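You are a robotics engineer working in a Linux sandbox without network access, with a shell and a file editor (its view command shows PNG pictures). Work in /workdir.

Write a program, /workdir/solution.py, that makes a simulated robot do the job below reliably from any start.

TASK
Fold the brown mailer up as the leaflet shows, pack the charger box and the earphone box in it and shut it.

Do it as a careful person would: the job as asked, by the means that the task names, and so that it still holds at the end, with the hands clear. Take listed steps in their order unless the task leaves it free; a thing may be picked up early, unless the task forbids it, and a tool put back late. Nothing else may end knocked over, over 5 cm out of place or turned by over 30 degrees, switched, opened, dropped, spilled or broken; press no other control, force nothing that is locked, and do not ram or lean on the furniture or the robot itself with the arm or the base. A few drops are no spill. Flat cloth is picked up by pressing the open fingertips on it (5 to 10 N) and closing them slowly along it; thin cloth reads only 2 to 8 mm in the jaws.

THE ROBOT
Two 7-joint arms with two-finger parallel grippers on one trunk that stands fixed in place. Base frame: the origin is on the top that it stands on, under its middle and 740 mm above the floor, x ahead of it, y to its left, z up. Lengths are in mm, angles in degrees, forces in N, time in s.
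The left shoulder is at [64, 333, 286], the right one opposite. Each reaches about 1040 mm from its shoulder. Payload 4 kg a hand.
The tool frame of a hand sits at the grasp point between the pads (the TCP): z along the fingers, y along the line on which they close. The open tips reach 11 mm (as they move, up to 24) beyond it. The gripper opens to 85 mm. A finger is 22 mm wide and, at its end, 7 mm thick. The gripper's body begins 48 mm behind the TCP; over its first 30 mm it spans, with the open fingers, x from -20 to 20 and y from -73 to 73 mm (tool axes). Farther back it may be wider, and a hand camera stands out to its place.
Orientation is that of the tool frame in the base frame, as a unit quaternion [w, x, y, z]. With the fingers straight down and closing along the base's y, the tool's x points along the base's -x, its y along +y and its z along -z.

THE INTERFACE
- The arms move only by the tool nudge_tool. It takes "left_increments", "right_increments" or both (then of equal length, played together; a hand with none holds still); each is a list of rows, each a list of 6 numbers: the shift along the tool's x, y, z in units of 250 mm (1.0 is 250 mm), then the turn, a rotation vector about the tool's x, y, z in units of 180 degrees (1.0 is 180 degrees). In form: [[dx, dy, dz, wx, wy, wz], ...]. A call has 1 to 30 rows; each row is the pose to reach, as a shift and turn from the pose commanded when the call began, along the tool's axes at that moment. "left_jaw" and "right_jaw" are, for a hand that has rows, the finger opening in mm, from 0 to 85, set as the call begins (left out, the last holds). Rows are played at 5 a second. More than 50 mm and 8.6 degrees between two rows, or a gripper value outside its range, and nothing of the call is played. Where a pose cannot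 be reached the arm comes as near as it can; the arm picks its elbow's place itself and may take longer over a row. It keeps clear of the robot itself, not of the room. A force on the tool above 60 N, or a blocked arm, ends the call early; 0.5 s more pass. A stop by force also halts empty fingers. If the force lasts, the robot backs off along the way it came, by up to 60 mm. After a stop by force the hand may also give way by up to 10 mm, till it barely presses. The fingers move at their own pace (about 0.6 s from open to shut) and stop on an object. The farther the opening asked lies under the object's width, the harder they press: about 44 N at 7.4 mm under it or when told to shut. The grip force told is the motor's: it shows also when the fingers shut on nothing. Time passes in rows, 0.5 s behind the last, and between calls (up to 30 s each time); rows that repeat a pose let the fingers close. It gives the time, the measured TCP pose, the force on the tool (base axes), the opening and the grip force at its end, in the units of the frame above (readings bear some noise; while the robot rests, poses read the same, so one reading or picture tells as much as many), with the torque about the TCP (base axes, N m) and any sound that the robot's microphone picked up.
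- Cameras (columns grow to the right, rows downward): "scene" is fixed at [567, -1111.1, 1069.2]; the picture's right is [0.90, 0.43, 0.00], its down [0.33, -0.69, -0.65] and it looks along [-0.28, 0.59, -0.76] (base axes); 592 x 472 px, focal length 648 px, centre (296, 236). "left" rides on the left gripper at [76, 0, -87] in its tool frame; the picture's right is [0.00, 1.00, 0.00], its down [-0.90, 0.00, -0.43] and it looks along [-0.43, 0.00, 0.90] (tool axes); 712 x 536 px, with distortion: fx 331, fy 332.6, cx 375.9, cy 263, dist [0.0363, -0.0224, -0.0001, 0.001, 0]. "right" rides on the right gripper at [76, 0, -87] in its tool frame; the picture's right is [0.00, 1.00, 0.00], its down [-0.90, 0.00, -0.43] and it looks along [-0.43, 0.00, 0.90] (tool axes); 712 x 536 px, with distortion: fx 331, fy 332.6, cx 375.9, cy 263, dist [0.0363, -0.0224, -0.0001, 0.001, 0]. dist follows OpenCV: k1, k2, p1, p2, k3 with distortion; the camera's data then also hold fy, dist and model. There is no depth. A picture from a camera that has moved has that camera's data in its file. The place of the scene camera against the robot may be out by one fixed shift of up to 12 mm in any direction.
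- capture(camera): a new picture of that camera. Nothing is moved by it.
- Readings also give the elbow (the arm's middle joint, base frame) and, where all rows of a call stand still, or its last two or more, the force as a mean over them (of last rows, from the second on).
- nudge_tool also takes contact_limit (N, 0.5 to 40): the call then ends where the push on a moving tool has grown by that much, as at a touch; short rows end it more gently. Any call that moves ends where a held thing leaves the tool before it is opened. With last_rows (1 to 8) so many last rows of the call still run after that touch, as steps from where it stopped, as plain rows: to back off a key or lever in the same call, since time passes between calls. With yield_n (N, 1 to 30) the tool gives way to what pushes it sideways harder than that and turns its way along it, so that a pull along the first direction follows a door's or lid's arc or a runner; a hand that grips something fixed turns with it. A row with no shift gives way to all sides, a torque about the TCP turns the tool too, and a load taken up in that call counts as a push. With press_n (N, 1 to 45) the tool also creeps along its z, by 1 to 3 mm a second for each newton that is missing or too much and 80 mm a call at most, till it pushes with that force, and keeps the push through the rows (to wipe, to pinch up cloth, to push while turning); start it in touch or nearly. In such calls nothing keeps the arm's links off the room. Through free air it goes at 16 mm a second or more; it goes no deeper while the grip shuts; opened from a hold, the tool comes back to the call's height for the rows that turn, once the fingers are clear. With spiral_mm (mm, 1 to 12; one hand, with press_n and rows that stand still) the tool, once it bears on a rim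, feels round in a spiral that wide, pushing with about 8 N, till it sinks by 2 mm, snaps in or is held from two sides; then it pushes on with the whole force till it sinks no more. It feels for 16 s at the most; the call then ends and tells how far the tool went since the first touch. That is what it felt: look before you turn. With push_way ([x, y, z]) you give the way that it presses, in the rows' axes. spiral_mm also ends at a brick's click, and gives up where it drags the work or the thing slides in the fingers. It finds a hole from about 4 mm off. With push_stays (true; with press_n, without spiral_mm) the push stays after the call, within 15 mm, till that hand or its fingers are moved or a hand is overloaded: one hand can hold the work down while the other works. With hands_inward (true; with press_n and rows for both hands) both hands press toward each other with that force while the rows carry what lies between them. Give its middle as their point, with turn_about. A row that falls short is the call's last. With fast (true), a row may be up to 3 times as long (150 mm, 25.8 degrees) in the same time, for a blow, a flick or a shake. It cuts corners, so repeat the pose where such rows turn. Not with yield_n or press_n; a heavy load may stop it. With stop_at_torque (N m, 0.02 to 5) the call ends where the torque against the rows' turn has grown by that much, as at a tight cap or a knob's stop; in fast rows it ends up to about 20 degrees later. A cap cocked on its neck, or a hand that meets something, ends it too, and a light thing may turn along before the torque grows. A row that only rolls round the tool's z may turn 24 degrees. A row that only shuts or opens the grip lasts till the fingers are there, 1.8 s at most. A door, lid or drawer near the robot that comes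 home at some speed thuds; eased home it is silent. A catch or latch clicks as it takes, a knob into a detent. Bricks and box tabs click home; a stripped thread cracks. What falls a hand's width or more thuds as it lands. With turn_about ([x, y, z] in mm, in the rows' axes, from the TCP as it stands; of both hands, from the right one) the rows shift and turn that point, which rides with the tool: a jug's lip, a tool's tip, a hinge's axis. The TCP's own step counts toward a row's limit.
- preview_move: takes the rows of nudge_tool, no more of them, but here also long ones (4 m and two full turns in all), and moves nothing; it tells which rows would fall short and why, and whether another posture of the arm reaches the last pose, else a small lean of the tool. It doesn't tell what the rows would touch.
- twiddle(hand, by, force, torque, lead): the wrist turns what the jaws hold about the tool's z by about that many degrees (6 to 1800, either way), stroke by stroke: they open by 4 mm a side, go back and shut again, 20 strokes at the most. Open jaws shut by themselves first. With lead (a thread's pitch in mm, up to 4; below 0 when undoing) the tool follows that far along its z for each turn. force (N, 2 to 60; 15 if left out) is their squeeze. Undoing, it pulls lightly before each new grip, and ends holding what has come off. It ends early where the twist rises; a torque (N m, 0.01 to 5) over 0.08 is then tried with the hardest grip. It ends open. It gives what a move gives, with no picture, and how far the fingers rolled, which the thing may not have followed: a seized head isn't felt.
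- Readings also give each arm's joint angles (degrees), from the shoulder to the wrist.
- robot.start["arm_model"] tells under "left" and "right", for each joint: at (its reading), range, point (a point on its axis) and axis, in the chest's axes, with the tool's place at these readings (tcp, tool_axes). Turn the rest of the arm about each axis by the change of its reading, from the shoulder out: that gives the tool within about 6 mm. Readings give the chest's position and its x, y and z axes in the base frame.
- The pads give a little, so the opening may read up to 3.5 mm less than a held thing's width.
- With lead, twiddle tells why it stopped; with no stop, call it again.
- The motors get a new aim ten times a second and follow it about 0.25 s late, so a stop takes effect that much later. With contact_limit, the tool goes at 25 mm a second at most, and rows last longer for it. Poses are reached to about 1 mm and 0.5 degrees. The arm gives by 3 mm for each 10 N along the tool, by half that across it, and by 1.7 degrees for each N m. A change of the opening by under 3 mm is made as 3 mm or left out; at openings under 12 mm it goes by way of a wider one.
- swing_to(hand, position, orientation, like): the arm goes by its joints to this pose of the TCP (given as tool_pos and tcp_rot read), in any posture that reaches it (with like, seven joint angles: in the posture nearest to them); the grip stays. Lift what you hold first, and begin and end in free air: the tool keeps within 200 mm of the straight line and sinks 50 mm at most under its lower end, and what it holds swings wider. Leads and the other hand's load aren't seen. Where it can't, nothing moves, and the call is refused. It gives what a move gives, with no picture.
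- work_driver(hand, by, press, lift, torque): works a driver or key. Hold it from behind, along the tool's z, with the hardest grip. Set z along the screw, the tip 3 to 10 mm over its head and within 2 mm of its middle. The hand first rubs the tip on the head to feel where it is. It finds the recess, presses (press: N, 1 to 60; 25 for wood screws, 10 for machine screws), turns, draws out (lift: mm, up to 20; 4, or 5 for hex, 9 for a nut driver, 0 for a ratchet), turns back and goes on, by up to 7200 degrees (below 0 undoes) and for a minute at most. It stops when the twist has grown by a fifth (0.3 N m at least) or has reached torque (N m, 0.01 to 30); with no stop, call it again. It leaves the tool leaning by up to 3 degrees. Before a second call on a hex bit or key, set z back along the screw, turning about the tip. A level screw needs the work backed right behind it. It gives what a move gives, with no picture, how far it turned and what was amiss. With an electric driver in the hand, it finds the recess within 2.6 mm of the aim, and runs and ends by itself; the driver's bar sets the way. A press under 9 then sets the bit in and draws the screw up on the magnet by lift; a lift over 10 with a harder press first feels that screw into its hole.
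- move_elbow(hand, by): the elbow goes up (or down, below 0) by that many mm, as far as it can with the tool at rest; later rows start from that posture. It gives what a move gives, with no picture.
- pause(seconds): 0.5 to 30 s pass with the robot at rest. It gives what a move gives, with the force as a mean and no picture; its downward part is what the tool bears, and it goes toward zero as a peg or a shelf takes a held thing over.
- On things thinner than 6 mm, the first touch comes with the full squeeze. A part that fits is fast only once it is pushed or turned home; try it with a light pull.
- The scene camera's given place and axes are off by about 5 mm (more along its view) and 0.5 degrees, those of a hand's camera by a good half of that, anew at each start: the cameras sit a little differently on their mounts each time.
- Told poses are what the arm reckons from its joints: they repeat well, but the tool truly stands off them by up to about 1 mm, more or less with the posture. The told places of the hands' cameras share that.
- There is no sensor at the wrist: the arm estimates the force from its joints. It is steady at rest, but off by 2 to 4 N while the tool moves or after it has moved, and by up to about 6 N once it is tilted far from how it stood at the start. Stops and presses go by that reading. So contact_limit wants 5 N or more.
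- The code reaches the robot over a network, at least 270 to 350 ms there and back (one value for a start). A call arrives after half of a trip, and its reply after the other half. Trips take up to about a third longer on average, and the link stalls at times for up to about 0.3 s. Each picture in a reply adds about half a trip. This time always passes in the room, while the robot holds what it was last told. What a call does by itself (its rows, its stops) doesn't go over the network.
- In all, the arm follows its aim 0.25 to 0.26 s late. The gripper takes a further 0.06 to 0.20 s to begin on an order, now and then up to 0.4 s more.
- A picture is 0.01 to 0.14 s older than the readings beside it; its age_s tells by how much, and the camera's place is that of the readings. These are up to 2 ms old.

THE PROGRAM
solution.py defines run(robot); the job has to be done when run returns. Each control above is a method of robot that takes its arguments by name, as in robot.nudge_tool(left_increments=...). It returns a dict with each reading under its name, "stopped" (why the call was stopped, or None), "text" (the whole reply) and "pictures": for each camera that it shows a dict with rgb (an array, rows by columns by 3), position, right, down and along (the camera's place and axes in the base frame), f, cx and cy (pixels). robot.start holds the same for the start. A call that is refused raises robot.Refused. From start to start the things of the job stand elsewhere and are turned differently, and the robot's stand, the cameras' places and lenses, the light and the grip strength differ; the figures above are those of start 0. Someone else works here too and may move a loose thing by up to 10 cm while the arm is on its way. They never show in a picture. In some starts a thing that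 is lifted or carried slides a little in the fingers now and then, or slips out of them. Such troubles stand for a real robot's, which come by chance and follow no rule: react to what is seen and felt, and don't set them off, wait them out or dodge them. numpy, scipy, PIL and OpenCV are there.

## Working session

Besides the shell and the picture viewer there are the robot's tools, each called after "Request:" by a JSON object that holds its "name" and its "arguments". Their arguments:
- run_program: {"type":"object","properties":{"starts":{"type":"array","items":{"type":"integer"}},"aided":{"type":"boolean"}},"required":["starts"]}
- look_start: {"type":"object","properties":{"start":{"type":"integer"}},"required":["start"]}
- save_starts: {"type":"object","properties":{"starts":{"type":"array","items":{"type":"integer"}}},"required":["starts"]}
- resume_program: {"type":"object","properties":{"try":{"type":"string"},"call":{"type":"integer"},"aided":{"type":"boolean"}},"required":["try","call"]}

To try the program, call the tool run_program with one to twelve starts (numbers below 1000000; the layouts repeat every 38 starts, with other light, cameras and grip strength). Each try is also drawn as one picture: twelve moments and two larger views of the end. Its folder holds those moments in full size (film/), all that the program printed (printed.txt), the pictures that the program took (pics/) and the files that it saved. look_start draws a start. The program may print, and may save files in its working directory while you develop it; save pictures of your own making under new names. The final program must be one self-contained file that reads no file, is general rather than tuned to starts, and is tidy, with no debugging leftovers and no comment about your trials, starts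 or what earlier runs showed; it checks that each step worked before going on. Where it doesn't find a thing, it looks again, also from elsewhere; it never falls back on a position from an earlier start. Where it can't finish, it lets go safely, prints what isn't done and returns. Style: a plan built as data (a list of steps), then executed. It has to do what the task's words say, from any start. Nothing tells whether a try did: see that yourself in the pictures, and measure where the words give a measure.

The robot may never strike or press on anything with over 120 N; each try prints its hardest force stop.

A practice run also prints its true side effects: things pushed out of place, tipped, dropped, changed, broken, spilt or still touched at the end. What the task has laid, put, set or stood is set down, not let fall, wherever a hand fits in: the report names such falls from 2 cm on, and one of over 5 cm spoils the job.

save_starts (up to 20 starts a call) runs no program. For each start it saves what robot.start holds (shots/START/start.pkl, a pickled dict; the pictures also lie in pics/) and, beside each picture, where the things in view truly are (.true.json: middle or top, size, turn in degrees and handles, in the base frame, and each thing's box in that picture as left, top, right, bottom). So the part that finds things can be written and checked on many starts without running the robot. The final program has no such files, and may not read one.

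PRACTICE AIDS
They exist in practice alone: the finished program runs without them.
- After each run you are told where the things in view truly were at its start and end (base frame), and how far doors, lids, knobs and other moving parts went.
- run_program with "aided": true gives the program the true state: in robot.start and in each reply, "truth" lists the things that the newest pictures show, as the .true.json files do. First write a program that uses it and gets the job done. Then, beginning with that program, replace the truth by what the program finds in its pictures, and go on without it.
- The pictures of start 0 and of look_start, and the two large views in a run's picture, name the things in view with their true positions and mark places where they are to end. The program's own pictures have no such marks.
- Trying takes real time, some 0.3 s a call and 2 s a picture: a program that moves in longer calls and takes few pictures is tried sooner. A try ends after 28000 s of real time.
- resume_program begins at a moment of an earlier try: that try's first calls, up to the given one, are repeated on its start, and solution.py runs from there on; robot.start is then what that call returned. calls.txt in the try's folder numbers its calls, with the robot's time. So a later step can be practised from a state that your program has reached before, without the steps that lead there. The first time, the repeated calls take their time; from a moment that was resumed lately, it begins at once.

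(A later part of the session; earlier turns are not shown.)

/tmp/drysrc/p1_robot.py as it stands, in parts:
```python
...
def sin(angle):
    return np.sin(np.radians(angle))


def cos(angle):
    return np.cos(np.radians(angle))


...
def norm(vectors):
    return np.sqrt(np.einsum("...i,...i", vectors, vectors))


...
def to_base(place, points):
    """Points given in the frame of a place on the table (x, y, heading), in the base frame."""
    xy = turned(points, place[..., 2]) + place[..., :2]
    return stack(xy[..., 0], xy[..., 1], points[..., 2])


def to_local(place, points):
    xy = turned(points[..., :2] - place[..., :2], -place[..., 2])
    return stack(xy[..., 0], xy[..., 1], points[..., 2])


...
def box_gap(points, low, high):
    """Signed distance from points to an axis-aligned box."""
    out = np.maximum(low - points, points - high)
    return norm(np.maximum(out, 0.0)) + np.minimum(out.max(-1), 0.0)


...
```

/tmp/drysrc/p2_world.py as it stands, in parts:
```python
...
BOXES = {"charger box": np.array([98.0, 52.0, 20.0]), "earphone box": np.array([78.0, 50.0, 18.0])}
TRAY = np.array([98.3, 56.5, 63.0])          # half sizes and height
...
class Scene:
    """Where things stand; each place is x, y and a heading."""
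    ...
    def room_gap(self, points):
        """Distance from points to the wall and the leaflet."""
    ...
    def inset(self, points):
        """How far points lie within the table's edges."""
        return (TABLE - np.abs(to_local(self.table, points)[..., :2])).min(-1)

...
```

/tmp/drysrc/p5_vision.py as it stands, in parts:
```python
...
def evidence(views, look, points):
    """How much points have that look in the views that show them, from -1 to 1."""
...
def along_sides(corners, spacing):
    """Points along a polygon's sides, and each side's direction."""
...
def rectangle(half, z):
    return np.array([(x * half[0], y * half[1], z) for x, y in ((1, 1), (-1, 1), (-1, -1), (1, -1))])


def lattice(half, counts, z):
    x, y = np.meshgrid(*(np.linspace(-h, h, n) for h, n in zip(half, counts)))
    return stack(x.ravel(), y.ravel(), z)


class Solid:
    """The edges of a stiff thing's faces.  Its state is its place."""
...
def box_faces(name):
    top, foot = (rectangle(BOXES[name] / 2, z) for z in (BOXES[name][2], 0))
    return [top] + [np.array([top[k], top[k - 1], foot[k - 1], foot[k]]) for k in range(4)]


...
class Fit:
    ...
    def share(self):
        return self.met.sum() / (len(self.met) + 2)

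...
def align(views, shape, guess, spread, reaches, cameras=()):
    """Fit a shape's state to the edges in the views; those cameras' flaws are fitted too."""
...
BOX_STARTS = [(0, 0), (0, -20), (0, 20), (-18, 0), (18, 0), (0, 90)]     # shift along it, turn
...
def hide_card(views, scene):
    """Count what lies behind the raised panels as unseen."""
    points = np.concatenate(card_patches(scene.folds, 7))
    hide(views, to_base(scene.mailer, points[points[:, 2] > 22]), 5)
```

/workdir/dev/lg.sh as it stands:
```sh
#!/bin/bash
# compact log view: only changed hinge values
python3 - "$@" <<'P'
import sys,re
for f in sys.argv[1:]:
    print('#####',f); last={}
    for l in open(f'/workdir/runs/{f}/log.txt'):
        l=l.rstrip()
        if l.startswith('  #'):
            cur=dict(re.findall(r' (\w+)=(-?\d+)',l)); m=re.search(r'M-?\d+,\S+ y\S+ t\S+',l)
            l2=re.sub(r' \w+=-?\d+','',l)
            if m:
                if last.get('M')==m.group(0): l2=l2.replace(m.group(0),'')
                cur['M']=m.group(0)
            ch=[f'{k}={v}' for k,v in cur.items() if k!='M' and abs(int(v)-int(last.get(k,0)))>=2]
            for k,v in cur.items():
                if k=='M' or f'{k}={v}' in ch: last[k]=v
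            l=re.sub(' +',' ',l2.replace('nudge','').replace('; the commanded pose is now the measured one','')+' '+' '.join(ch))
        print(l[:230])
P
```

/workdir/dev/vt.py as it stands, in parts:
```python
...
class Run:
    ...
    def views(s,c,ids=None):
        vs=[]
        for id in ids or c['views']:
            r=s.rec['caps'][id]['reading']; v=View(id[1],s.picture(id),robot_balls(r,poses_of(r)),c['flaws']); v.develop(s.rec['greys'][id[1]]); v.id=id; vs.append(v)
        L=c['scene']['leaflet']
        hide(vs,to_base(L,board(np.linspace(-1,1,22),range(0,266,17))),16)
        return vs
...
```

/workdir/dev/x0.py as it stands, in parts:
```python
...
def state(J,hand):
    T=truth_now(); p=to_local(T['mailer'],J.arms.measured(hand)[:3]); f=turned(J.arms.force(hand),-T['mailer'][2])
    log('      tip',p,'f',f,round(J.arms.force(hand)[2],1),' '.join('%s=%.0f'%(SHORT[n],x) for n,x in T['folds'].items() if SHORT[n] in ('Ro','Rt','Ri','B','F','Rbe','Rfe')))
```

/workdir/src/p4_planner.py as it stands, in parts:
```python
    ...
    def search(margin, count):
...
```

View /tmp/v.png

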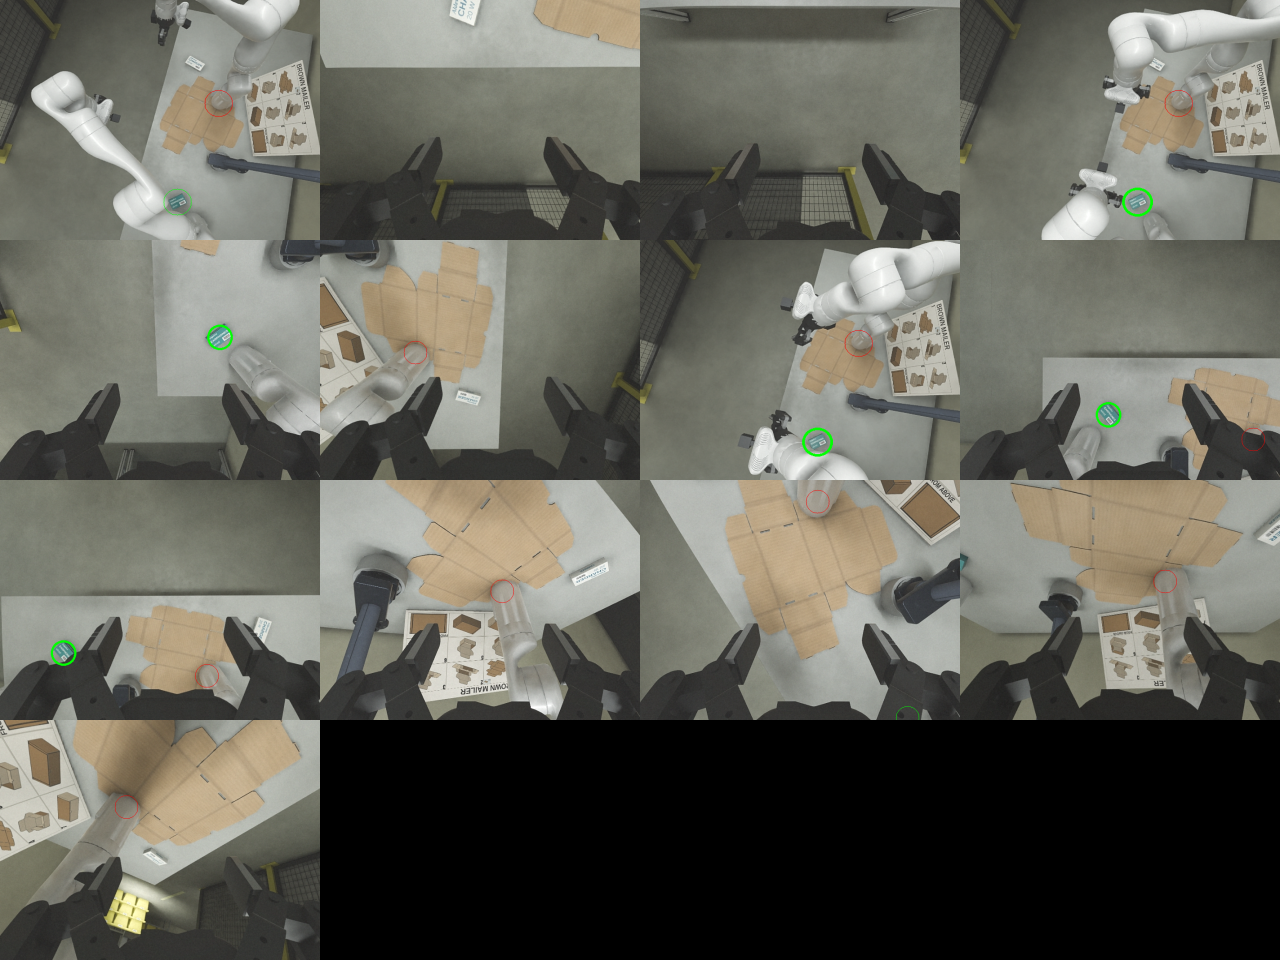

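```bash
cd /workdir; cat > /tmp/bx.py <<'E'
exec(open('/workdir/dev/vt.py').read())
import os
out=[]
for run in sorted(os.listdir('/workdir/runs')):
    if run[:3] not in ('049','051'): continue
    R=Run(run)
    for c in R.calls:
        if c['kind']!='box' or not c['truth']: continue
        name=c['name']; vs=R.views(c); S=Scene(**c['scene'])
        if c['reach']==340: hide_card(vs,S)
        half, top = BOXES[name][:2] / 2, BOXES[name][2]
        look = "teal" if name == "earphone box" else "printed white"
        inside = np.r_[lattice(half - 7, (7, 4), top), lattice(half - 7, (5, 3), 0)]
        places, scores = search(vs, look, inside, along_sides(rectangle(half + 26, top / 2), 30)[0], c['centre'], c['reach'], np.arange(0, 180, 10.0), 4)
        spots=places*[1,1,0]
        ok=np.min([S.inset(spots), S.room_gap(spots) - 20]+[S.box_gap(spots,o)-15 for o in S.boxes if o!=name]+[box_gap(to_local(S.mailer, spots), -TRAY, TRAY)],0)>0
        scores[~ok]=-9; T=c['truth']['boxes'].get(name); shape=Solid(box_faces(name),6); row=[]
        for _ in range(3):
            place, score = places[scores.argmax()], scores.max(); scores[norm(places[:, :2] - place[:2]) < 45] = -9
            ev=evidence(vs,look,to_base(place,inside)).mean(); fits=[]
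            for along, turn in BOX_STARTS:
                fits.append(align(vs, shape, place + np.r_[along * cos(place[2]), along * sin(place[2]), turn], np.array([10, 10, 15]), (12, 10, 7, 5, 3)))
                if fits[-1].share()>0.8: break
            f=max(fits,key=Fit.share); err=99 if T is None else norm(f.state[:2]-T[:2])
            out.append((run,name,c['reach'],score,ev,f.share(),len(f.met),err))
            row.append('s%.2f e%.2f f%.2f n%d err%d'%(score,ev,f.share(),len(f.met),err))
        print(run[-3:],name[:4],c['reach'],' | '.join(row),flush=True)
pickle.dump(out,open('/tmp/bx.pkl','wb'))
E
time python3 /tmp/bx.py > /tmp/bx.txt; grep " 800 \| 340 " /tmp/bx.txt; grep -c " 170 " /tmp/bx.txt
```

```text
116 earp 800 s0.96 e0.02 f0.66 n610 err2 | s0.92 e0.00 f0.32 n3 err167 | s0.89 e0.00 f0.28 n12 err160
116 char 800 s1.78 e0.83 f0.79 n720 err1 | s1.01 e0.27 f0.46 n720 err22 | s0.98 e0.42 f0.17 n685 err882
116 char 340 s0.83 e0.29 f0.29 n102 err533 | s0.76 e0.33 f0.20 n116 err850 | s0.75 e0.11 f0.36 n161 err29
116 char 340 s0.82 e0.53 f0.35 n99 err569 | s0.76 e-0.12 f0.25 n181 err356 | s0.69 e0.06 f0.30 n14 err599
116 char 340 s1.53 e0.75 f0.85 n182 err1 | s0.95 e0.34 f0.53 n162 err17 | s0.92 e0.30 f0.52 n200 err25
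118 earp 800 s1.42 e0.48 f0.65 n707 err1 | s0.90 e0.00 f0.42 n33 err616 | s0.79 e0.00 f0.55 n15 err288
118 char 800 s1.77 e0.84 f0.62 n464 err1 | s1.03 e0.28 f0.37 n494 err22 | s0.92 e0.27 f0.19 n441 err159
119 earp 800 s1.47 e0.58 f0.61 n735 err0 | s0.94 e0.00 f0.33 n41 err223 | s0.87 e0.00 f0.25 n51 err124
119 char 800 s1.67 e0.87 f0.60 n869 err1 | s1.05 e0.35 f0.18 n944 err36 | s0.93 e0.02 f0.43 n186 err418
120 earp 800 s1.55 e0.60 f0.57 n815 err1 | s0.93 e0.00 f0.48 n36 err391 | s0.81 e-0.08 f0.30 n836 err22
120 char 800 s1.56 e0.83 f0.56 n787 err0 | s0.95 e0.42 f0.29 n717 err41 | s0.86 e0.14 f0.26 n686 err221
120 earp 340 s1.24 e0.37 f0.63 n200 err1 | s0.64 e-0.04 f0.45 n7 err161 | s0.56 e0.00 f0.50 n2 err291
124 earp 800 s1.49 e0.57 f0.61 n784 err1 | s0.92 e0.00 f0.33 n21 err509 | s0.87 e0.00 f0.22 n70 err750
124 char 800 s1.59 e0.84 f0.61 n877 err0 | s1.03 e0.46 f0.36 n889 err21 | s1.02 e0.42 f0.20 n542 err120
126 earp 800 s1.33 e0.37 f0.72 n536 err4 | s0.92 e0.00 f0.31 n36 err767 | s0.83 e0.00 f0.08 n14 err409
126 char 800 s1.51 e0.75 f0.53 n762 err1 | s1.01 e0.64 f0.33 n575 err57 | s0.92 e0.18 f0.35 n653 err36
126 char 340 s0.79 e0.14 f0.40 n58 err751 | s0.64 e-0.05 f0.27 n68 err755 | s0.62 e0.02 f0.35 n63 err763
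126 char 340 s0.73 e0.09 f0.60 n65 err764 | s0.66 e0.04 f0.40 n66 err750 | s0.56 e-0.04 f0.20 n32 err476
126 char 340 s0.74 e0.12 f0.31 n58 err753 | s0.73 e0.02 f0.46 n31 err741 | s0.64 e0.01 f0.46 n7 err885
126 char 340 s0.73 e0.11 f0.60 n40 err758 | s0.65 e0.16 f0.26 n71 err753 | s0.58 e-0.08 f0.28 n127 err708
126 char 340 s0.61 e-0.01 f0.33 n62 err1004 | s0.57 e-0.01 f0.33 n32 err887 | s0.56 e0.12 f0.46 n40 err759
126 char 340 s1.01 e0.34 f0.35 n120 err3 | s0.74 e0.10 f0.17 n100 err39 | s0.65 e-0.02 f0.24 n16 err416
126 char 340 s1.25 e0.73 f0.76 n240 err1 | s0.76 e0.25 f0.30 n240 err31 | s0.67 e-0.02 f0.30 n49 err429
127 earp 800 s1.17 e0.21 f0.62 n757 err0 | s0.94 e0.00 f0.30 n272 err302 | s0.91 e0.00 f0.63 n30 err498
127 char 800 s1.54 e0.90 f0.64 n441 err0 | s1.05 e0.45 f0.25 n480 err47 | s0.96 e0.40 f0.54 n364 err141
127 char 340 s0.94 e0.65 f0.67 n240 err0 | s0.72 e0.10 f0.17 n120 err290 | s0.66 e0.71 f0.43 n240 err36
29Traceback (most recent call last):
  File "/tmp/bx.py", line 6, in <module>
    R=Run(run)
  File "<string>", line 30, in __init__
FileNotFoundError: [Errno 2] No such file or directory: '/workdir/runs/049_start132/rec.pkl'

real	0m49.296s
user	0m47.935s
sys	0m1.900s
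```

```bash
cd /workdir; for r in 160 166 169; do echo "#### $r"; dev/lg.sh 051_start$r | grep -B7 -A1 HALT | cut -c1-250 | grep -v "   box\|move_"; done | head -90
```

```text
#### 160
 #22 82s L21 g74.4 l[0 2 -1] r[-1 0 0] 
   found charger box [  83.3 -111.3   75.8] err [-0.7 -2.3 -0.2] z,tilt [10.  0.] in mailer [-386.8   48.2]
 #25 87s L8 g76.0 l[-2 1 11] r[-1 0 0] lag[ 1.4 -0.1 -4.2] 
 #26 89s L1 g0.0 l[2 0 27] r[-1 0 0] lag[ -0.6 6. -14.5] 
 #27 92s L5 g74.4 l[0 0 0] r[-1 0 0] 
HALT the left hand didn't get hold of the charger box
 #28 95s R7 g85.1 l[0 0 0] r[0 0 0] lag[-1.7 1.3 1.3] 
--
   see [192, 193] 0.7s 0.72 n373 lead15 err [-1.1 -1.1 -0.1] Rfe 82/88
== right outer wall
   at call 193
   drag right [  0.  -56.5  26.    0.   24.    0.   34. ] [ 280. -320.   90.]
 #194 481s R1 g33.9 l[1 0 0] r[0 0 0] 
 #195 484s R6 g33.9 l[1 0 0] r[0 0 0] 
 #196 486s L8 g0.0 l[0 0 0] r[0 0 0] left hand out of reach, approached as far as the arm can: row 7 (row 7: the arm would meet the other arm; short by 24.0 mm and 6.0 degrees) 
HALT the left hand didn't get through: the left hand couldn't reach that far
 #197 488s L6 g0.0 l[0 0 -1] r[0 0 0] lag[-1.3 -1.2 0.3] 
#### 166
 #41 135s R12 g74.3 l[0 0 0] r[0 1 0] 
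   found charger box [ 268.7 -468.7  174.1] err [-6.3 -1.7  0.1] z,tilt [10.  0.] in mailer [-360.5 -123.4]
 #43 138s R8 g74.3 l[0 0 0] r[0 1 1] 
 #44 140s R1 g52.1 l[0 0 0] r[0 1 1] 
 #45 142s R5 g52.1 l[0 0 0] r[0 1 -1] 
 #46 146s R20 g0.0 l[0 0 0] r[0 2 0] stopped in row 14 (right hand): the held thing left the tool 
HALT the right hand didn't get through: stopped in row 14 (right hand): the held thing left the tool; the commanded pose is now the measured one
 #47 148s R5 g0.0 l[0 0 0] r[0 2 0] 
--
== flap
   at call 92
   drag right [  0.  -56.5  26.    0.   24.    0.   34. ] [280. 120.   0.]
 #93 263s R6 g44.3 l[1 0 -2] r[0 2 -1] stopped in row 4 (right hand): the held thing left the tool 
 #94 264s R3 g44.3 l[1 0 -2] r[0 2 -1] 
 #95 266s L7 g0.0 l[2 -2 -1] r[1 3 -1] left hand out of reach, approached as far as the arm can: row 5 (row 5: the arm would meet the other arm; short by 10.0 mm and 1.0 degrees) 
 #96 267s L3 g0.0 l[1 -2 0] r[1 3 -2] left hand out of reach, approached as far as the arm can: row 1 (row 1: the arm would meet the other arm; short by 26.0 mm and 4.0 degrees) 
HALT the left hand didn't get through: the left hand couldn't reach that far
 #97 273s R15 g44.3 l[1 1 0] r[-1 1 0] 
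--
   see [206, 207] 0.7s 0.72 n373 lead8 err [-1.1  0.9 -0.2]
== right outer wall
   at call 207
   drag right [  0.  -56.5  26.    0.   24.    0.   34. ] [ 280. -320.   90.]
 #208 545s R1 g34.0 l[0 0 -2] r[0 1 0] 
 #209 547s R6 g34.0 l[0 0 -2] r[0 2 0] 
 #210 550s L8 g0.0 l[3 0 -1] r[0 2 0] left hand out of reach, approached as far as the arm can: row 7 (row 7: the arm would meet the other arm; short by 24.0 mm and 6.0 degrees) 
HALT the left hand didn't get through: the left hand couldn't reach that far
 #211 552s L6 g0.0 l[0 0 -1] r[0 2 0] 
#### 169
   found charger box [ 267.5 -618.8   10. ] err [-0.5  0.2  0. ] z,tilt [10.  0.] in mailer [-335.7 -109.7]
== front wall
   at call 21
   shove [90.  0.  0.]
 #22 80s R13 g85.2 l[-1 -1 1] r[0 0 0] 
 #23 83s L9 g0.0 l[-1 1 1] r[0 0 0] left hand out of reach, approached as far as the arm can: row 9 (row 9: the arm would meet the robot's body; short by 29.0 mm and 1.0 degrees) 
   BODY mutual 54.29168846546051 (np.int64(18), np.int64(27)) stand [np.float64(15.612292449907144), np.float64(206.1548465540685)] [(array([ 120.4, -245.1,   76.4,   -3.8,   12.8,   -1.1,    0. ]), array([ 75. ,  50.2,  -3.7,  69
HALT the left hand didn't get through: the left hand couldn't reach that far
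 #24 85s L6 g0.0 l[-1 0 1] r[0 0 0] 
--
   see [199, 200] 0.8s 0.73 n437 lead16 err [-2.1 -0.6 -0.3] Rfe 82/88
== right outer wall
   at call 200
   drag right [  0.  -56.5  26.    0.   24.    0.   34. ] [ 280. -320.   90.]
 #201 516s R1 g33.9 l[0 0 1] r[-1 0 -1] 
 #202 518s R6 g33.9 l[0 0 1] r[-1 0 0] 
 #203 520s L9 g0.0 l[0 -1 1] r[-1 0 0] left hand out of reach, approached as far as the arm can: row 8 (row 8: the arm would meet the other arm; short by 29.0 mm and 7.0 degrees) 
HALT the left hand didn't get through: the left hand couldn't reach that far
 #204 523s L6 g0.0 l[-2 0 0] r[-1 0 -1] 
```

```bash
cd /workdir; wc -l src/*.py; cat dev/mk.sh; cat src/p1_robot.py
```

```text
   362 src/p1_robot.py
   155 src/p2_world.py
   512 src/p3_steps.py
   396 src/p4_planner.py
   500 src/p5_vision.py
   632 src/p6_job.py
  2557 total
#!/bin/bash
cd /workdir; cat src/p1_robot.py src/p2_world.py src/p3_steps.py src/p4_planner.py $(ls src/p5_*.py 2>/dev/null) src/p6_job.py dev/log.py "$@" > solution.py; python3 -m py_compile solution.py
"""Fold the brown mailer, pack the charger box and the earphone box, and shut it.

Lengths are in mm and angles in degrees.  A hand's pose is seven numbers: the place of the
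closed fingertips (x, y, z), the heading of the tool's x axis, the lean of the tool's body
away from the vertical (toward x, toward y) and the opening of the jaws.
"""
import itertools
import re
from contextlib import suppress
from dataclasses import dataclass, field, replace

import cv2
import numpy as np
from scipy.optimize import least_squares
from scipy.sparse import coo_matrix
from scipy.sparse.csgraph import dijkstra
from scipy.spatial import ConvexHull
from scipy.spatial.transform import Rotation

# ---------------------------------------------------------------- geometry

X, Y, Z, YAW, LEAN_X, LEAN_Y, JAW = range(7)
UP = np.array([0.0, 0.0, 1.0])


def sin(angle):
    return np.sin(np.radians(angle))


def cos(angle):
    return np.cos(np.radians(angle))


def heading(x, y):
    return np.degrees(np.arctan2(y, x))


def wrap(angle):
    return (angle + 180.0) % 360.0 - 180.0


def norm(vectors):
    return np.sqrt(np.einsum("...i,...i", vectors, vectors))


def stack(*parts):
    return np.stack(np.broadcast_arrays(*parts), -1).astype(float)


def turned(xy, angle):
    c, s = cos(angle), sin(angle)
    return stack(c * xy[..., 0] - s * xy[..., 1], s * xy[..., 0] + c * xy[..., 1])


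def to_base(place, points):
    """Points given in the frame of a place on the table (x, y, heading), in the base frame."""
    xy = turned(points, place[..., 2]) + place[..., :2]
    return stack(xy[..., 0], xy[..., 1], points[..., 2])


def to_local(place, points):
    xy = turned(points[..., :2] - place[..., :2], -place[..., 2])
    return stack(xy[..., 0], xy[..., 1], points[..., 2])


def pose(x, y, z, yaw, lean=0.0, toward=0.0, jaw=0.0):
    return stack(x, y, z, yaw, lean * cos(toward), lean * sin(toward), jaw)


def placed(place, poses):
    """Hand poses given in the frame of a place, in the base frame."""
    tip = to_base(place, poses[..., :3])
    lean = turned(poses[..., LEAN_X:JAW], place[..., 2])
    return stack(tip[..., 0], tip[..., 1], tip[..., 2], poses[..., YAW] + place[..., 2],
                 lean[..., 0], lean[..., 1], poses[..., JAW])


def shifted(poses, x=0.0, y=0.0, z=0.0):
    return poses + stack(x, y, z, 0, 0, 0, 0)


def with_jaw(poses, jaw):
    poses = poses.copy()
    poses[..., JAW] = jaw
    return poses


def hand_axes(poses):
    """The tool's x axis, its side and its way from the fingertips to the wrist, as rows."""
    lean = np.hypot(poses[..., LEAN_X], poses[..., LEAN_Y])
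    toward = heading(poses[..., LEAN_X], poses[..., LEAN_Y])
    up = stack(sin(lean) * cos(toward), sin(lean) * sin(toward), cos(lean))
    ahead = stack(cos(toward) * cos(lean), sin(toward) * cos(lean), -sin(lean))
    aside = stack(-sin(toward), cos(toward), 0.0)
    c, s = cos(poses[..., YAW] - toward)[..., None], sin(poses[..., YAW] - toward)[..., None]
    return np.stack([c * ahead + s * aside, c * aside - s * ahead, up], -2)


def tool_frame(hand_pose):
    """The TCP and the rotation matrix of the tool frame."""
    x, side, up = hand_axes(hand_pose)
    return hand_pose[:3] + TIP * up, np.stack([x, -side, -up], 1)


def pose_of(tcp, quaternion, jaw):
    matrix = Rotation.from_quat(np.roll(quaternion, -1)).as_matrix()
    up = -matrix[:, 2]
    lean, toward = np.degrees(np.arccos(min(up[2], 1.0))), heading(up[0], up[1])
    unturned = hand_axes(pose(0, 0, 0, 0, lean, toward))
    yaw = heading(matrix[:, 0] @ unturned[0], matrix[:, 0] @ unturned[1])
    return pose(*(np.asarray(tcp) - TIP * up), yaw, lean, toward, jaw)


def box_gap(points, low, high):
    """Signed distance from points to an axis-aligned box."""
    out = np.maximum(low - points, points - high)
    return norm(np.maximum(out, 0.0)) + np.minimum(out.max(-1), 0.0)


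def rod_gap(points, start, end):
    along = end - start
    share = np.clip((points - start) @ along / (along @ along), 0.0, 1.0)
    return norm(points - start - share[..., None] * along)


# ---------------------------------------------------------------- the robot's body

HANDS = ("left", "right")
OTHER = {"left": "right", "right": "left"}
SIGN = {"left": 1.0, "right": -1.0}
SHOULDER = {hand: np.array([60.0, 330.0 * SIGN[hand], 286.0]) for hand in HANDS}
UPPER_ARM, FOREARM, HAND_LENGTH = 421.0, 314.0, 335.0
TIP = 24.0                                  # from the TCP to the closed fingertips

# Balls that cover a hand: x, side, height, radius, sideways shift for each mm of opening.
HAND_BALLS = np.array(
    [(0, s * y, h, r, s * k) for s in (1, -1) for y, h, r, k in (
        (1, 13, 13, 0.53), (4, 34, 14, 0.5), (22, 60, 18, 0.3), (41, 86, 20, 0.1),
        (22, 108, 24, 0.05))]
    + [(80, 0, 122, 23, 0), (52, 0, 140, 18, 0), (58, 22, 175, 25, 0), (58, -22, 175, 25, 0),
       (-42, 0, 124, 22, 0), (0, 0, 148, 42, 0), (0, 0, 192, 42, 0), (0, 0, 238, 42, 0),
       (0, 0, 286, 45, 0), (0, 0, 335, 50, 0)], float)
FOREARM_SHARES = np.array([0.25, 0.5, 0.75, 1.0])
UPPER_ARM_SHARES = np.array([0.2, 0.4, 0.6, 0.8])
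RADII = np.r_[HAND_BALLS[:, 3], 46, 46, 48, 58, 50, 50, 50, 50]
IN_HAND = len(HAND_BALLS)
ELBOW = IN_HAND + len(FOREARM_SHARES) - 1

# Rods that cover what stands still: start, end, radius.
STAND = [(np.array(a, float), np.array(b, float), r) for a, b, r in (
    ((60, 330, 0), (60, 330, 290), 52), ((60, -330, 0), (60, -330, 290), 52),
    ((0, 0, 0), (0, 0, 50), 48), ((-70, 0, 95), (42, 0, 95), 32),
    ((-10, 0, 90), (-125, 0, 620), 24), ((-90, 0, 680), (-60, 0, 690), 80))]


def hand_balls(poses, axes=None):
    axes = hand_axes(poses) if axes is None else axes
    spread = HAND_BALLS[:, 1] + HAND_BALLS[:, 4] * poses[..., JAW, None]
    return poses[..., None, :3] + stack(HAND_BALLS[:, 0], spread, HAND_BALLS[:, 2]) @ axes


def posture(hand, poses):
    """With the elbow up: the arm's balls, its room to the joints' limits, its last joint."""
    axes = hand_axes(poses)
    up = axes[..., 2, :]
    wrist = poses[..., :3] + HAND_LENGTH * up
    span = wrist - SHOULDER[hand]
    length = norm(span)
    way = heading(span[..., 0], span[..., 1])
    out = np.hypot(span[..., 0], span[..., 1])
    bend = (UPPER_ARM ** 2 + length ** 2 - FOREARM ** 2) / (2 * UPPER_ARM * length)
    rise = heading(out, span[..., 2]) + np.degrees(np.arccos(np.clip(bend, -1, 1)))
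    elbow = SHOULDER[hand] + UPPER_ARM * stack(cos(rise) * cos(way), cos(rise) * sin(way),
                                               sin(rise))
    forearm = (wrist - elbow) / norm(wrist - elbow)[..., None]
    across = stack(-sin(way), cos(way), 0.0)
    tilt = -(up * forearm).sum(-1)
    joint6 = np.degrees(np.arccos(np.clip(tilt, -1, 1)))
    joint5 = heading(-(up * np.cross(across, forearm)).sum(-1), -(up * across).sum(-1))
    joint7 = heading((axes[..., 0, :] * forearm).sum(-1), (axes[..., 1, :] * forearm).sum(-1))
    room = np.min([length - 250, 728 - length, out - 110, 2 * (114 - joint6), 3 * (joint6 - 6),
                   115 - np.abs(joint5), 1.5 * (170 - np.abs(joint7)), 3 * (150 - np.abs(way))], 0)
    balls = np.concatenate([
        hand_balls(poses, axes),
        wrist[..., None, :] + FOREARM_SHARES[:, None] * (elbow - wrist)[..., None, :],
        elbow[..., None, :] + UPPER_ARM_SHARES[:, None] * (SHOULDER[hand] - elbow)[..., None, :]],
        -2)
    return balls, room, joint7


def stand_gap(balls):
    """The gap from an arm's hand and forearm to the arms' bases and the mast."""
    moving = slice(0, IN_HAND + len(FOREARM_SHARES))
    return np.min([(rod_gap(balls[..., moving, :], a, b) - RADII[moving]).min(-1) - r
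                   for a, b, r in STAND], 0)


def mutual_gap(one, other):
    square = ((one ** 2).sum(-1)[..., :, None] + (other ** 2).sum(-1)[..., None, :]
              - 2 * one @ np.swapaxes(other, -1, -2))
    gaps = np.sqrt(np.maximum(square, 0.0))
    return (gaps - RADII[:one.shape[-2], None] - RADII[:other.shape[-2]]).min((-1, -2))


def way_from_base(hand, poses):
    wrist = poses[..., :3] + HAND_LENGTH * hand_axes(poses)[..., 2, :] - SHOULDER[hand]
    return heading(wrist[..., 0], wrist[..., 1])


def unwound(hand, hand_pose, twist=None):
    """The same pose, its heading counted so that the wrist's dead angle is never crossed."""
    hand_pose = hand_pose.copy()
    twist = posture(hand, hand_pose)[2] if twist is None else twist
    near = way_from_base(hand, hand_pose) - twist
    hand_pose[YAW] = near + wrap(hand_pose[YAW] - near)
    return hand_pose


ROW_STEP, ROW_TURN = 44.0, 7.3              # the most that one row may shift and turn


def steps_between(start, end, step, turn):
    change = end - start
    return int(np.ceil(max(norm(change[:3]) / step, norm(change[LEAN_X:JAW]) / turn,
                           norm(change[YAW:JAW]) / turn, 1e-6)))


def dense(keys, step=ROW_STEP, turn=ROW_TURN):
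    """Poses along straight lines through the keys, without the first key."""
    path = []
    for start, end in zip(keys, keys[1:]):
        count = steps_between(start, end, step, turn)
        path += [start + (end - start) * (k + 1) / count for k in range(count)]


class Halt(Exception):
    """The step at hand can't go on."""


class Arms:
    """Plays hand poses on the robot and keeps track of what each hand was last told."""

    def __init__(self, robot):
        self.robot = robot
        self.reading = robot.start
        self.told = {hand: self.measured(hand) for hand in HANDS}
        for hand in HANDS:
            self.told[hand][JAW] = min(self.told[hand][JAW], 85.0)

    def measured(self, hand):
        found = pose_of(self.reading[hand + "_tool_pos"], self.reading[hand + "_tcp_rot"],
                        self.gap(hand))
        return unwound(hand, found, SIGN[hand] * self.reading[hand + "_joint angles"][6])

    def gap(self, hand):
        return self.reading[hand + "_finger_gap"]

    def force(self, hand):
        return np.array(self.reading[hand + "_contact_force"])

    def lag(self, hand):
        """How far the fingertips are kept from where they were told to be."""
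        return (self.told[hand] - self.measured(hand))[:3]

    def settle(self, hand):
        """In free air, count from where the hand truly is."""
        self.told[hand][:JAW] = self.measured(hand)[:JAW]

    def take(self, reply):
        self.reading = reply

    def rows(self, hand, path):
        tcp, matrix = tool_frame(self.told[hand])
        frames = [tool_frame(p) for p in path]
        return [np.r_[(p - tcp) @ matrix / 250,
                      Rotation.from_matrix(matrix.T @ m).as_rotvec() / np.pi].tolist()
                for p, m in frames]

    def play(self, paths, excuses=4, **options):
        """Play dense paths, one a hand.  Returns why they were stopped, or None.

        Excused are a row that falls a little short and parted fingers that part from the card.
        """
        count = max(len(path) for path in paths.values())
        paths = {hand: path[np.minimum(np.arange(count), len(path) - 1)]
                 for hand, path in paths.items()}
        start = 0
        while start < count:
            end = min(start + 30, count)
            for hand, path in paths.items():
                same = ((path[start:end, JAW] == path[start, JAW])
                        & (np.abs(path[start:end, YAW] - path[start, YAW]) < 140))
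                end = start + (len(same) if same.all() else int(same.argmin()))
            call = dict(options)
            for hand, path in paths.items():
                call[hand + "_increments"] = self.rows(hand, path[start:end])
                if path[start, JAW] != self.told[hand][JAW]:
                    call[hand + "_jaw"] = float(path[start, JAW])
            self.take(self.robot.nudge_tool(**call))
            stopped = self.reading["stopped"]
            short = re.search(r"(\w+) hand out of reach[^:]*: row (\d+)", self.reading["text"])
            for hand, path in paths.items():
                self.told[hand] = path[end - 1].copy()
                if stopped or short:
                    self.settle(hand)
            if "force" in (stopped or ""):
                for hand in HANDS:
                    self.settle(hand)
            brushed = re.search(r"row (\d+) \((\w+) hand\): the held thing left", stopped or "")
            if brushed and self.told[brushed[2]][JAW] > 0 and excuses:
                return self.play_on(paths, start + int(brushed[1]) - 1, excuses, options)
            if stopped:
                return stopped
            if short:
                row = start + int(short[2])
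                missed = max(norm((self.told[hand] - path[row - 1])[:3]) for hand, path in paths.items())
                if missed > 12 or row < count and not excuses:
                    return f"the {short[1]} hand couldn't reach that far"
                return self.play_on(paths, row, excuses, options) if row < count else None
            start = end
        return None

    def play_on(self, paths, row, excuses, options):
        rest = {hand: self.path(hand, path[row:]) for hand, path in paths.items()}
        return self.play(rest, excuses - 1, **options)

    def path(self, hand, keys, step=ROW_STEP, turn=ROW_TURN):
        """A dense path from the hand's pose through the keys; the jaws change at once."""
        path, last = [], self.told[hand]
        for key in np.reshape(keys, (-1, 7)):
            key = unwound(hand, key)
            path.append(with_jaw(dense([last, key], step, turn), key[JAW]))
            last = key
        return np.concatenate(path)

    def move(self, hand, keys, step=ROW_STEP, turn=ROW_TURN, **options):
        return self.play({hand: self.path(hand, keys, step, turn)}, **options)

    def push(self, hand, keys, way, force, **options):
        """Go through the keys while pushing that way with that force."""
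        way = tool_frame(self.told[hand])[1].T @ way
        stopped = self.move(hand, keys, press_n=force, push_way=way.tolist(), **options)
        self.settle(hand)
        return stopped

    def raise_elbow(self, hand):
        """Keep the arm in the posture that the plans count on."""
        joints = np.array(self.reading[hand + "_joint angles"])
        if abs(joints[2]) > 35 and abs(joints[1]) < 18:
            # With the upper arm upright, the first joint takes over what the third has turned.
            joints[:3] = joints[0] - joints[2], joints[1] * cos(joints[2]), 0
            with suppress(self.robot.Refused):
                self.take(self.robot.swing_to(
                    hand=hand, position=self.reading[hand + "_tool_pos"],
                    orientation=self.reading[hand + "_tcp_rot"], like=joints.tolist()))
        if norm(posture(hand, self.told[hand])[0][ELBOW] - self.reading[hand + "_elbow"]) > 70:
            self.take(self.robot.move_elbow(hand=hand, by=200))
        self.settle(hand)

    def wait(self, seconds):
        self.take(self.robot.pause(seconds=seconds))
```

```bash
cd /workdir; cat src/p2_world.py
```

```text
# ---------------------------------------------------------------- the things
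# The mailer's own frame: u to the right, v toward the lid, from the middle of its floor.

@dataclass
class Panel:
    parent: str
    hinge: np.ndarray       # a point of its crease on the flat blank
    outward: float          # heading from the crease to its free end
    outline: np.ndarray

    def __post_init__(self):
        self.hinge = np.array([*self.hinge, CARD / 2])
        self.outline = np.array([(u, v, CARD / 2) for u, v in self.outline], float)
        self.sides = ConvexHull(self.outline[:, :2]).equations

    def gap(self, points):
        """Distance from points, given on the flat blank, to the panel."""
        aside = (points[..., :2] @ self.sides[:, :2].T + self.sides[:, 2]).max(-1)
        return np.hypot(np.maximum(aside, 0), points[..., 2] - CARD / 2) - CARD / 2


def mirrored(half):
    return half + [(-u, v) for u, v in reversed(half)]


def blank():
    """The panels of the flat blank, parents first."""
    panels = {
        "floor": Panel("", (0, 0), 0, mirrored([(98.3, -56.5), (98.3, 56.5)])),
        "front wall": Panel("floor", (0, -56.5), -90, mirrored(
            [(0, -109), (7, -112), (10, -119), (95, -119), (95, -56.5)])),
        "back wall": Panel("floor", (0, 56.5), 90, mirrored([(95, 56.5), (95, 119.4)])),
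        "lid": Panel("back wall", (0, 119.4), 90, mirrored([(86.9, 119.4), (86.9, 228.9)])),
        "flap": Panel("lid", (0, 228.9), 90, mirrored(
            [(84, 228.9), (84, 268), (79, 280), (67, 285)]))}
    ear = [(95, 59), (145, 59), (145, 102), (123, 117), (95, 117)]
    for side, s in SIDES.items():
        def add(name, parent, hinge, outline):
            panels[f"{side} {name}"] = Panel(parent, (s * hinge, 0), 90 - 90 * s,
                                             [(s * u, v) for u, v in outline])
        add("front ear", "front wall", 95, [(u, -v) for u, v in ear])
        add("back ear", "back wall", 95, ear)
        add("wing", "lid", 86.9, [(86.9, 121), (100, 124.4), (117, 136.4), (132, 154.4),
                                  (143, 171.4), (143, 203), (86.9, 222)])
        add("outer wall", "floor", 98.3, [(98.3, -57), (161.3, -57), (161.3, 57), (98.3, 57)])
        add("wall top", f"{side} outer wall", 161.3,
            [(161.3, -54), (168.2, -54), (168.2, 54), (161.3, 54)])
        add("inner wall", f"{side} wall top", 168.2,
            [(168.2, -53), (230, -51), (230, 51), (168.2, 53)])
    return panels


CARD = 3.0
SIDES = {"left": -1, "right": 1}
PANELS = blank()
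FLAT = {name: 0.0 for name in PANELS}
BOXES = {"charger box": np.array([98.0, 52.0, 20.0]), "earphone box": np.array([78.0, 50.0, 18.0])}
TRAY = np.array([98.3, 56.5, 63.0])          # half sizes and height
TABLE = np.array([700.0, 375.0])            # half sizes; the wall runs along its +y edge
LEAFLET = np.array([210.0, 96.5, 265.0])    # half sizes and height; it faces -y
LEAFLET_RAKE = 30.0                         # its board leans back by this much


def panel_frames(folds):
    """For each panel, the rotation and shift that take it from the flat blank to its place."""
    frames = {"": (np.eye(3), np.zeros(3))}
    for name, panel in PANELS.items():
        axis = np.array([sin(panel.outward), -cos(panel.outward), 0.0])
        turn = cv2.Rodrigues(axis * np.radians(folds[name]))[0]
        matrix, shift = frames[panel.parent]
        frames[name] = matrix @ turn, matrix @ (panel.hinge - turn @ panel.hinge) + shift
    return frames


def outlines(folds):
    frames = panel_frames(folds)
    return {name: panel.outline @ frames[name][0].T + frames[name][1]
            for name, panel in PANELS.items()}


def card_gap(points, folds, names=PANELS):
    """The distance from points, given in the mailer's frame, to those panels."""
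    frames = panel_frames(folds)
    return np.min([PANELS[name].gap((points - frames[name][1]) @ frames[name][0])
                   for name in names], 0)


def hand_gap(balls, folds, names=PANELS):
    """The gap from a hand's balls, given in the mailer's frame, to those panels."""
    return (card_gap(balls, folds, names) - RADII[:IN_HAND]).min(-1)


def behind_card(points, eye, folds):
    """Which points the card hides from an eye; all is given in the mailer's frame."""
    hidden = np.zeros(np.broadcast(points, eye).shape[:-1], bool)
    for name, (matrix, shift) in list(panel_frames(folds).items())[1:]:
        p, e = ((q - shift) @ matrix - CARD / 2 * UP for q in (points, eye))
        crosses = p[..., 2] * e[..., 2] < 0
        share = p[..., 2] / np.where(crosses, p[..., 2] - e[..., 2], 1)
        sides = PANELS[name].sides
        through = (p + share[..., None] * (e - p))[..., :2]
        hidden |= crosses & ((through @ sides[:, :2].T + sides[:, 2]).max(-1) < 1.5)
    return hidden


def card_points(folds):
    """Points all round the panels' edges."""
    points = []
    for outline in outlines(folds).values():
        for a, b in zip(outline, np.roll(outline, -1, 0)):
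            points += list(np.linspace(a, b, int(norm(b - a) // 35) + 1, endpoint=False))
    return thinned(np.array(points), 18)


def thinned(points, spacing):
    return points[np.unique(np.round(points / spacing), axis=0, return_index=True)[1]]


@dataclass
class Scene:
    """Where things stand; each place is x, y and a heading."""
    table: np.ndarray = None
    leaflet: np.ndarray = None
    mailer: np.ndarray = None
    folds: dict = field(default_factory=FLAT.copy)
    boxes: dict = field(default_factory=dict)       # those that lie on the table
    packed: dict = field(default_factory=dict)      # those in the tray, in the mailer's frame

    def room_gap(self, points):
        """Distance from points to the wall and the leaflet."""
        gap = TABLE[1] - to_local(self.table, points)[..., 1]
        if self.leaflet is None:
            return gap
        p = to_local(self.leaflet, points)
        board = p[..., 2] * sin(LEAFLET_RAKE) - (p[..., 1] + LEAFLET[1]) * cos(LEAFLET_RAKE)
        return np.minimum(gap, np.maximum(board, box_gap(p, -LEAFLET, LEAFLET)))

    def box_gap(self, points, name):
        half = BOXES[name] * [0.5, 0.5, 1.0]
        return box_gap(to_local(self.boxes[name], points), -half, half)

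    def inset(self, points):
        """How far points lie within the table's edges."""
        return (TABLE - np.abs(to_local(self.table, points)[..., :2])).min(-1)

    def reach(self, hand, poses):
        """For poses of a hand: its arm's balls, the room that it has, its last joint."""
        balls, room, twist = posture(hand, poses)
        near = room > -15
        some = balls[near]
        room[near] = np.min([room[near], stand_gap(some) - 8,
                             (self.room_gap(some) - RADII).min(-1) - 8], 0)
        return balls, room, twist
```

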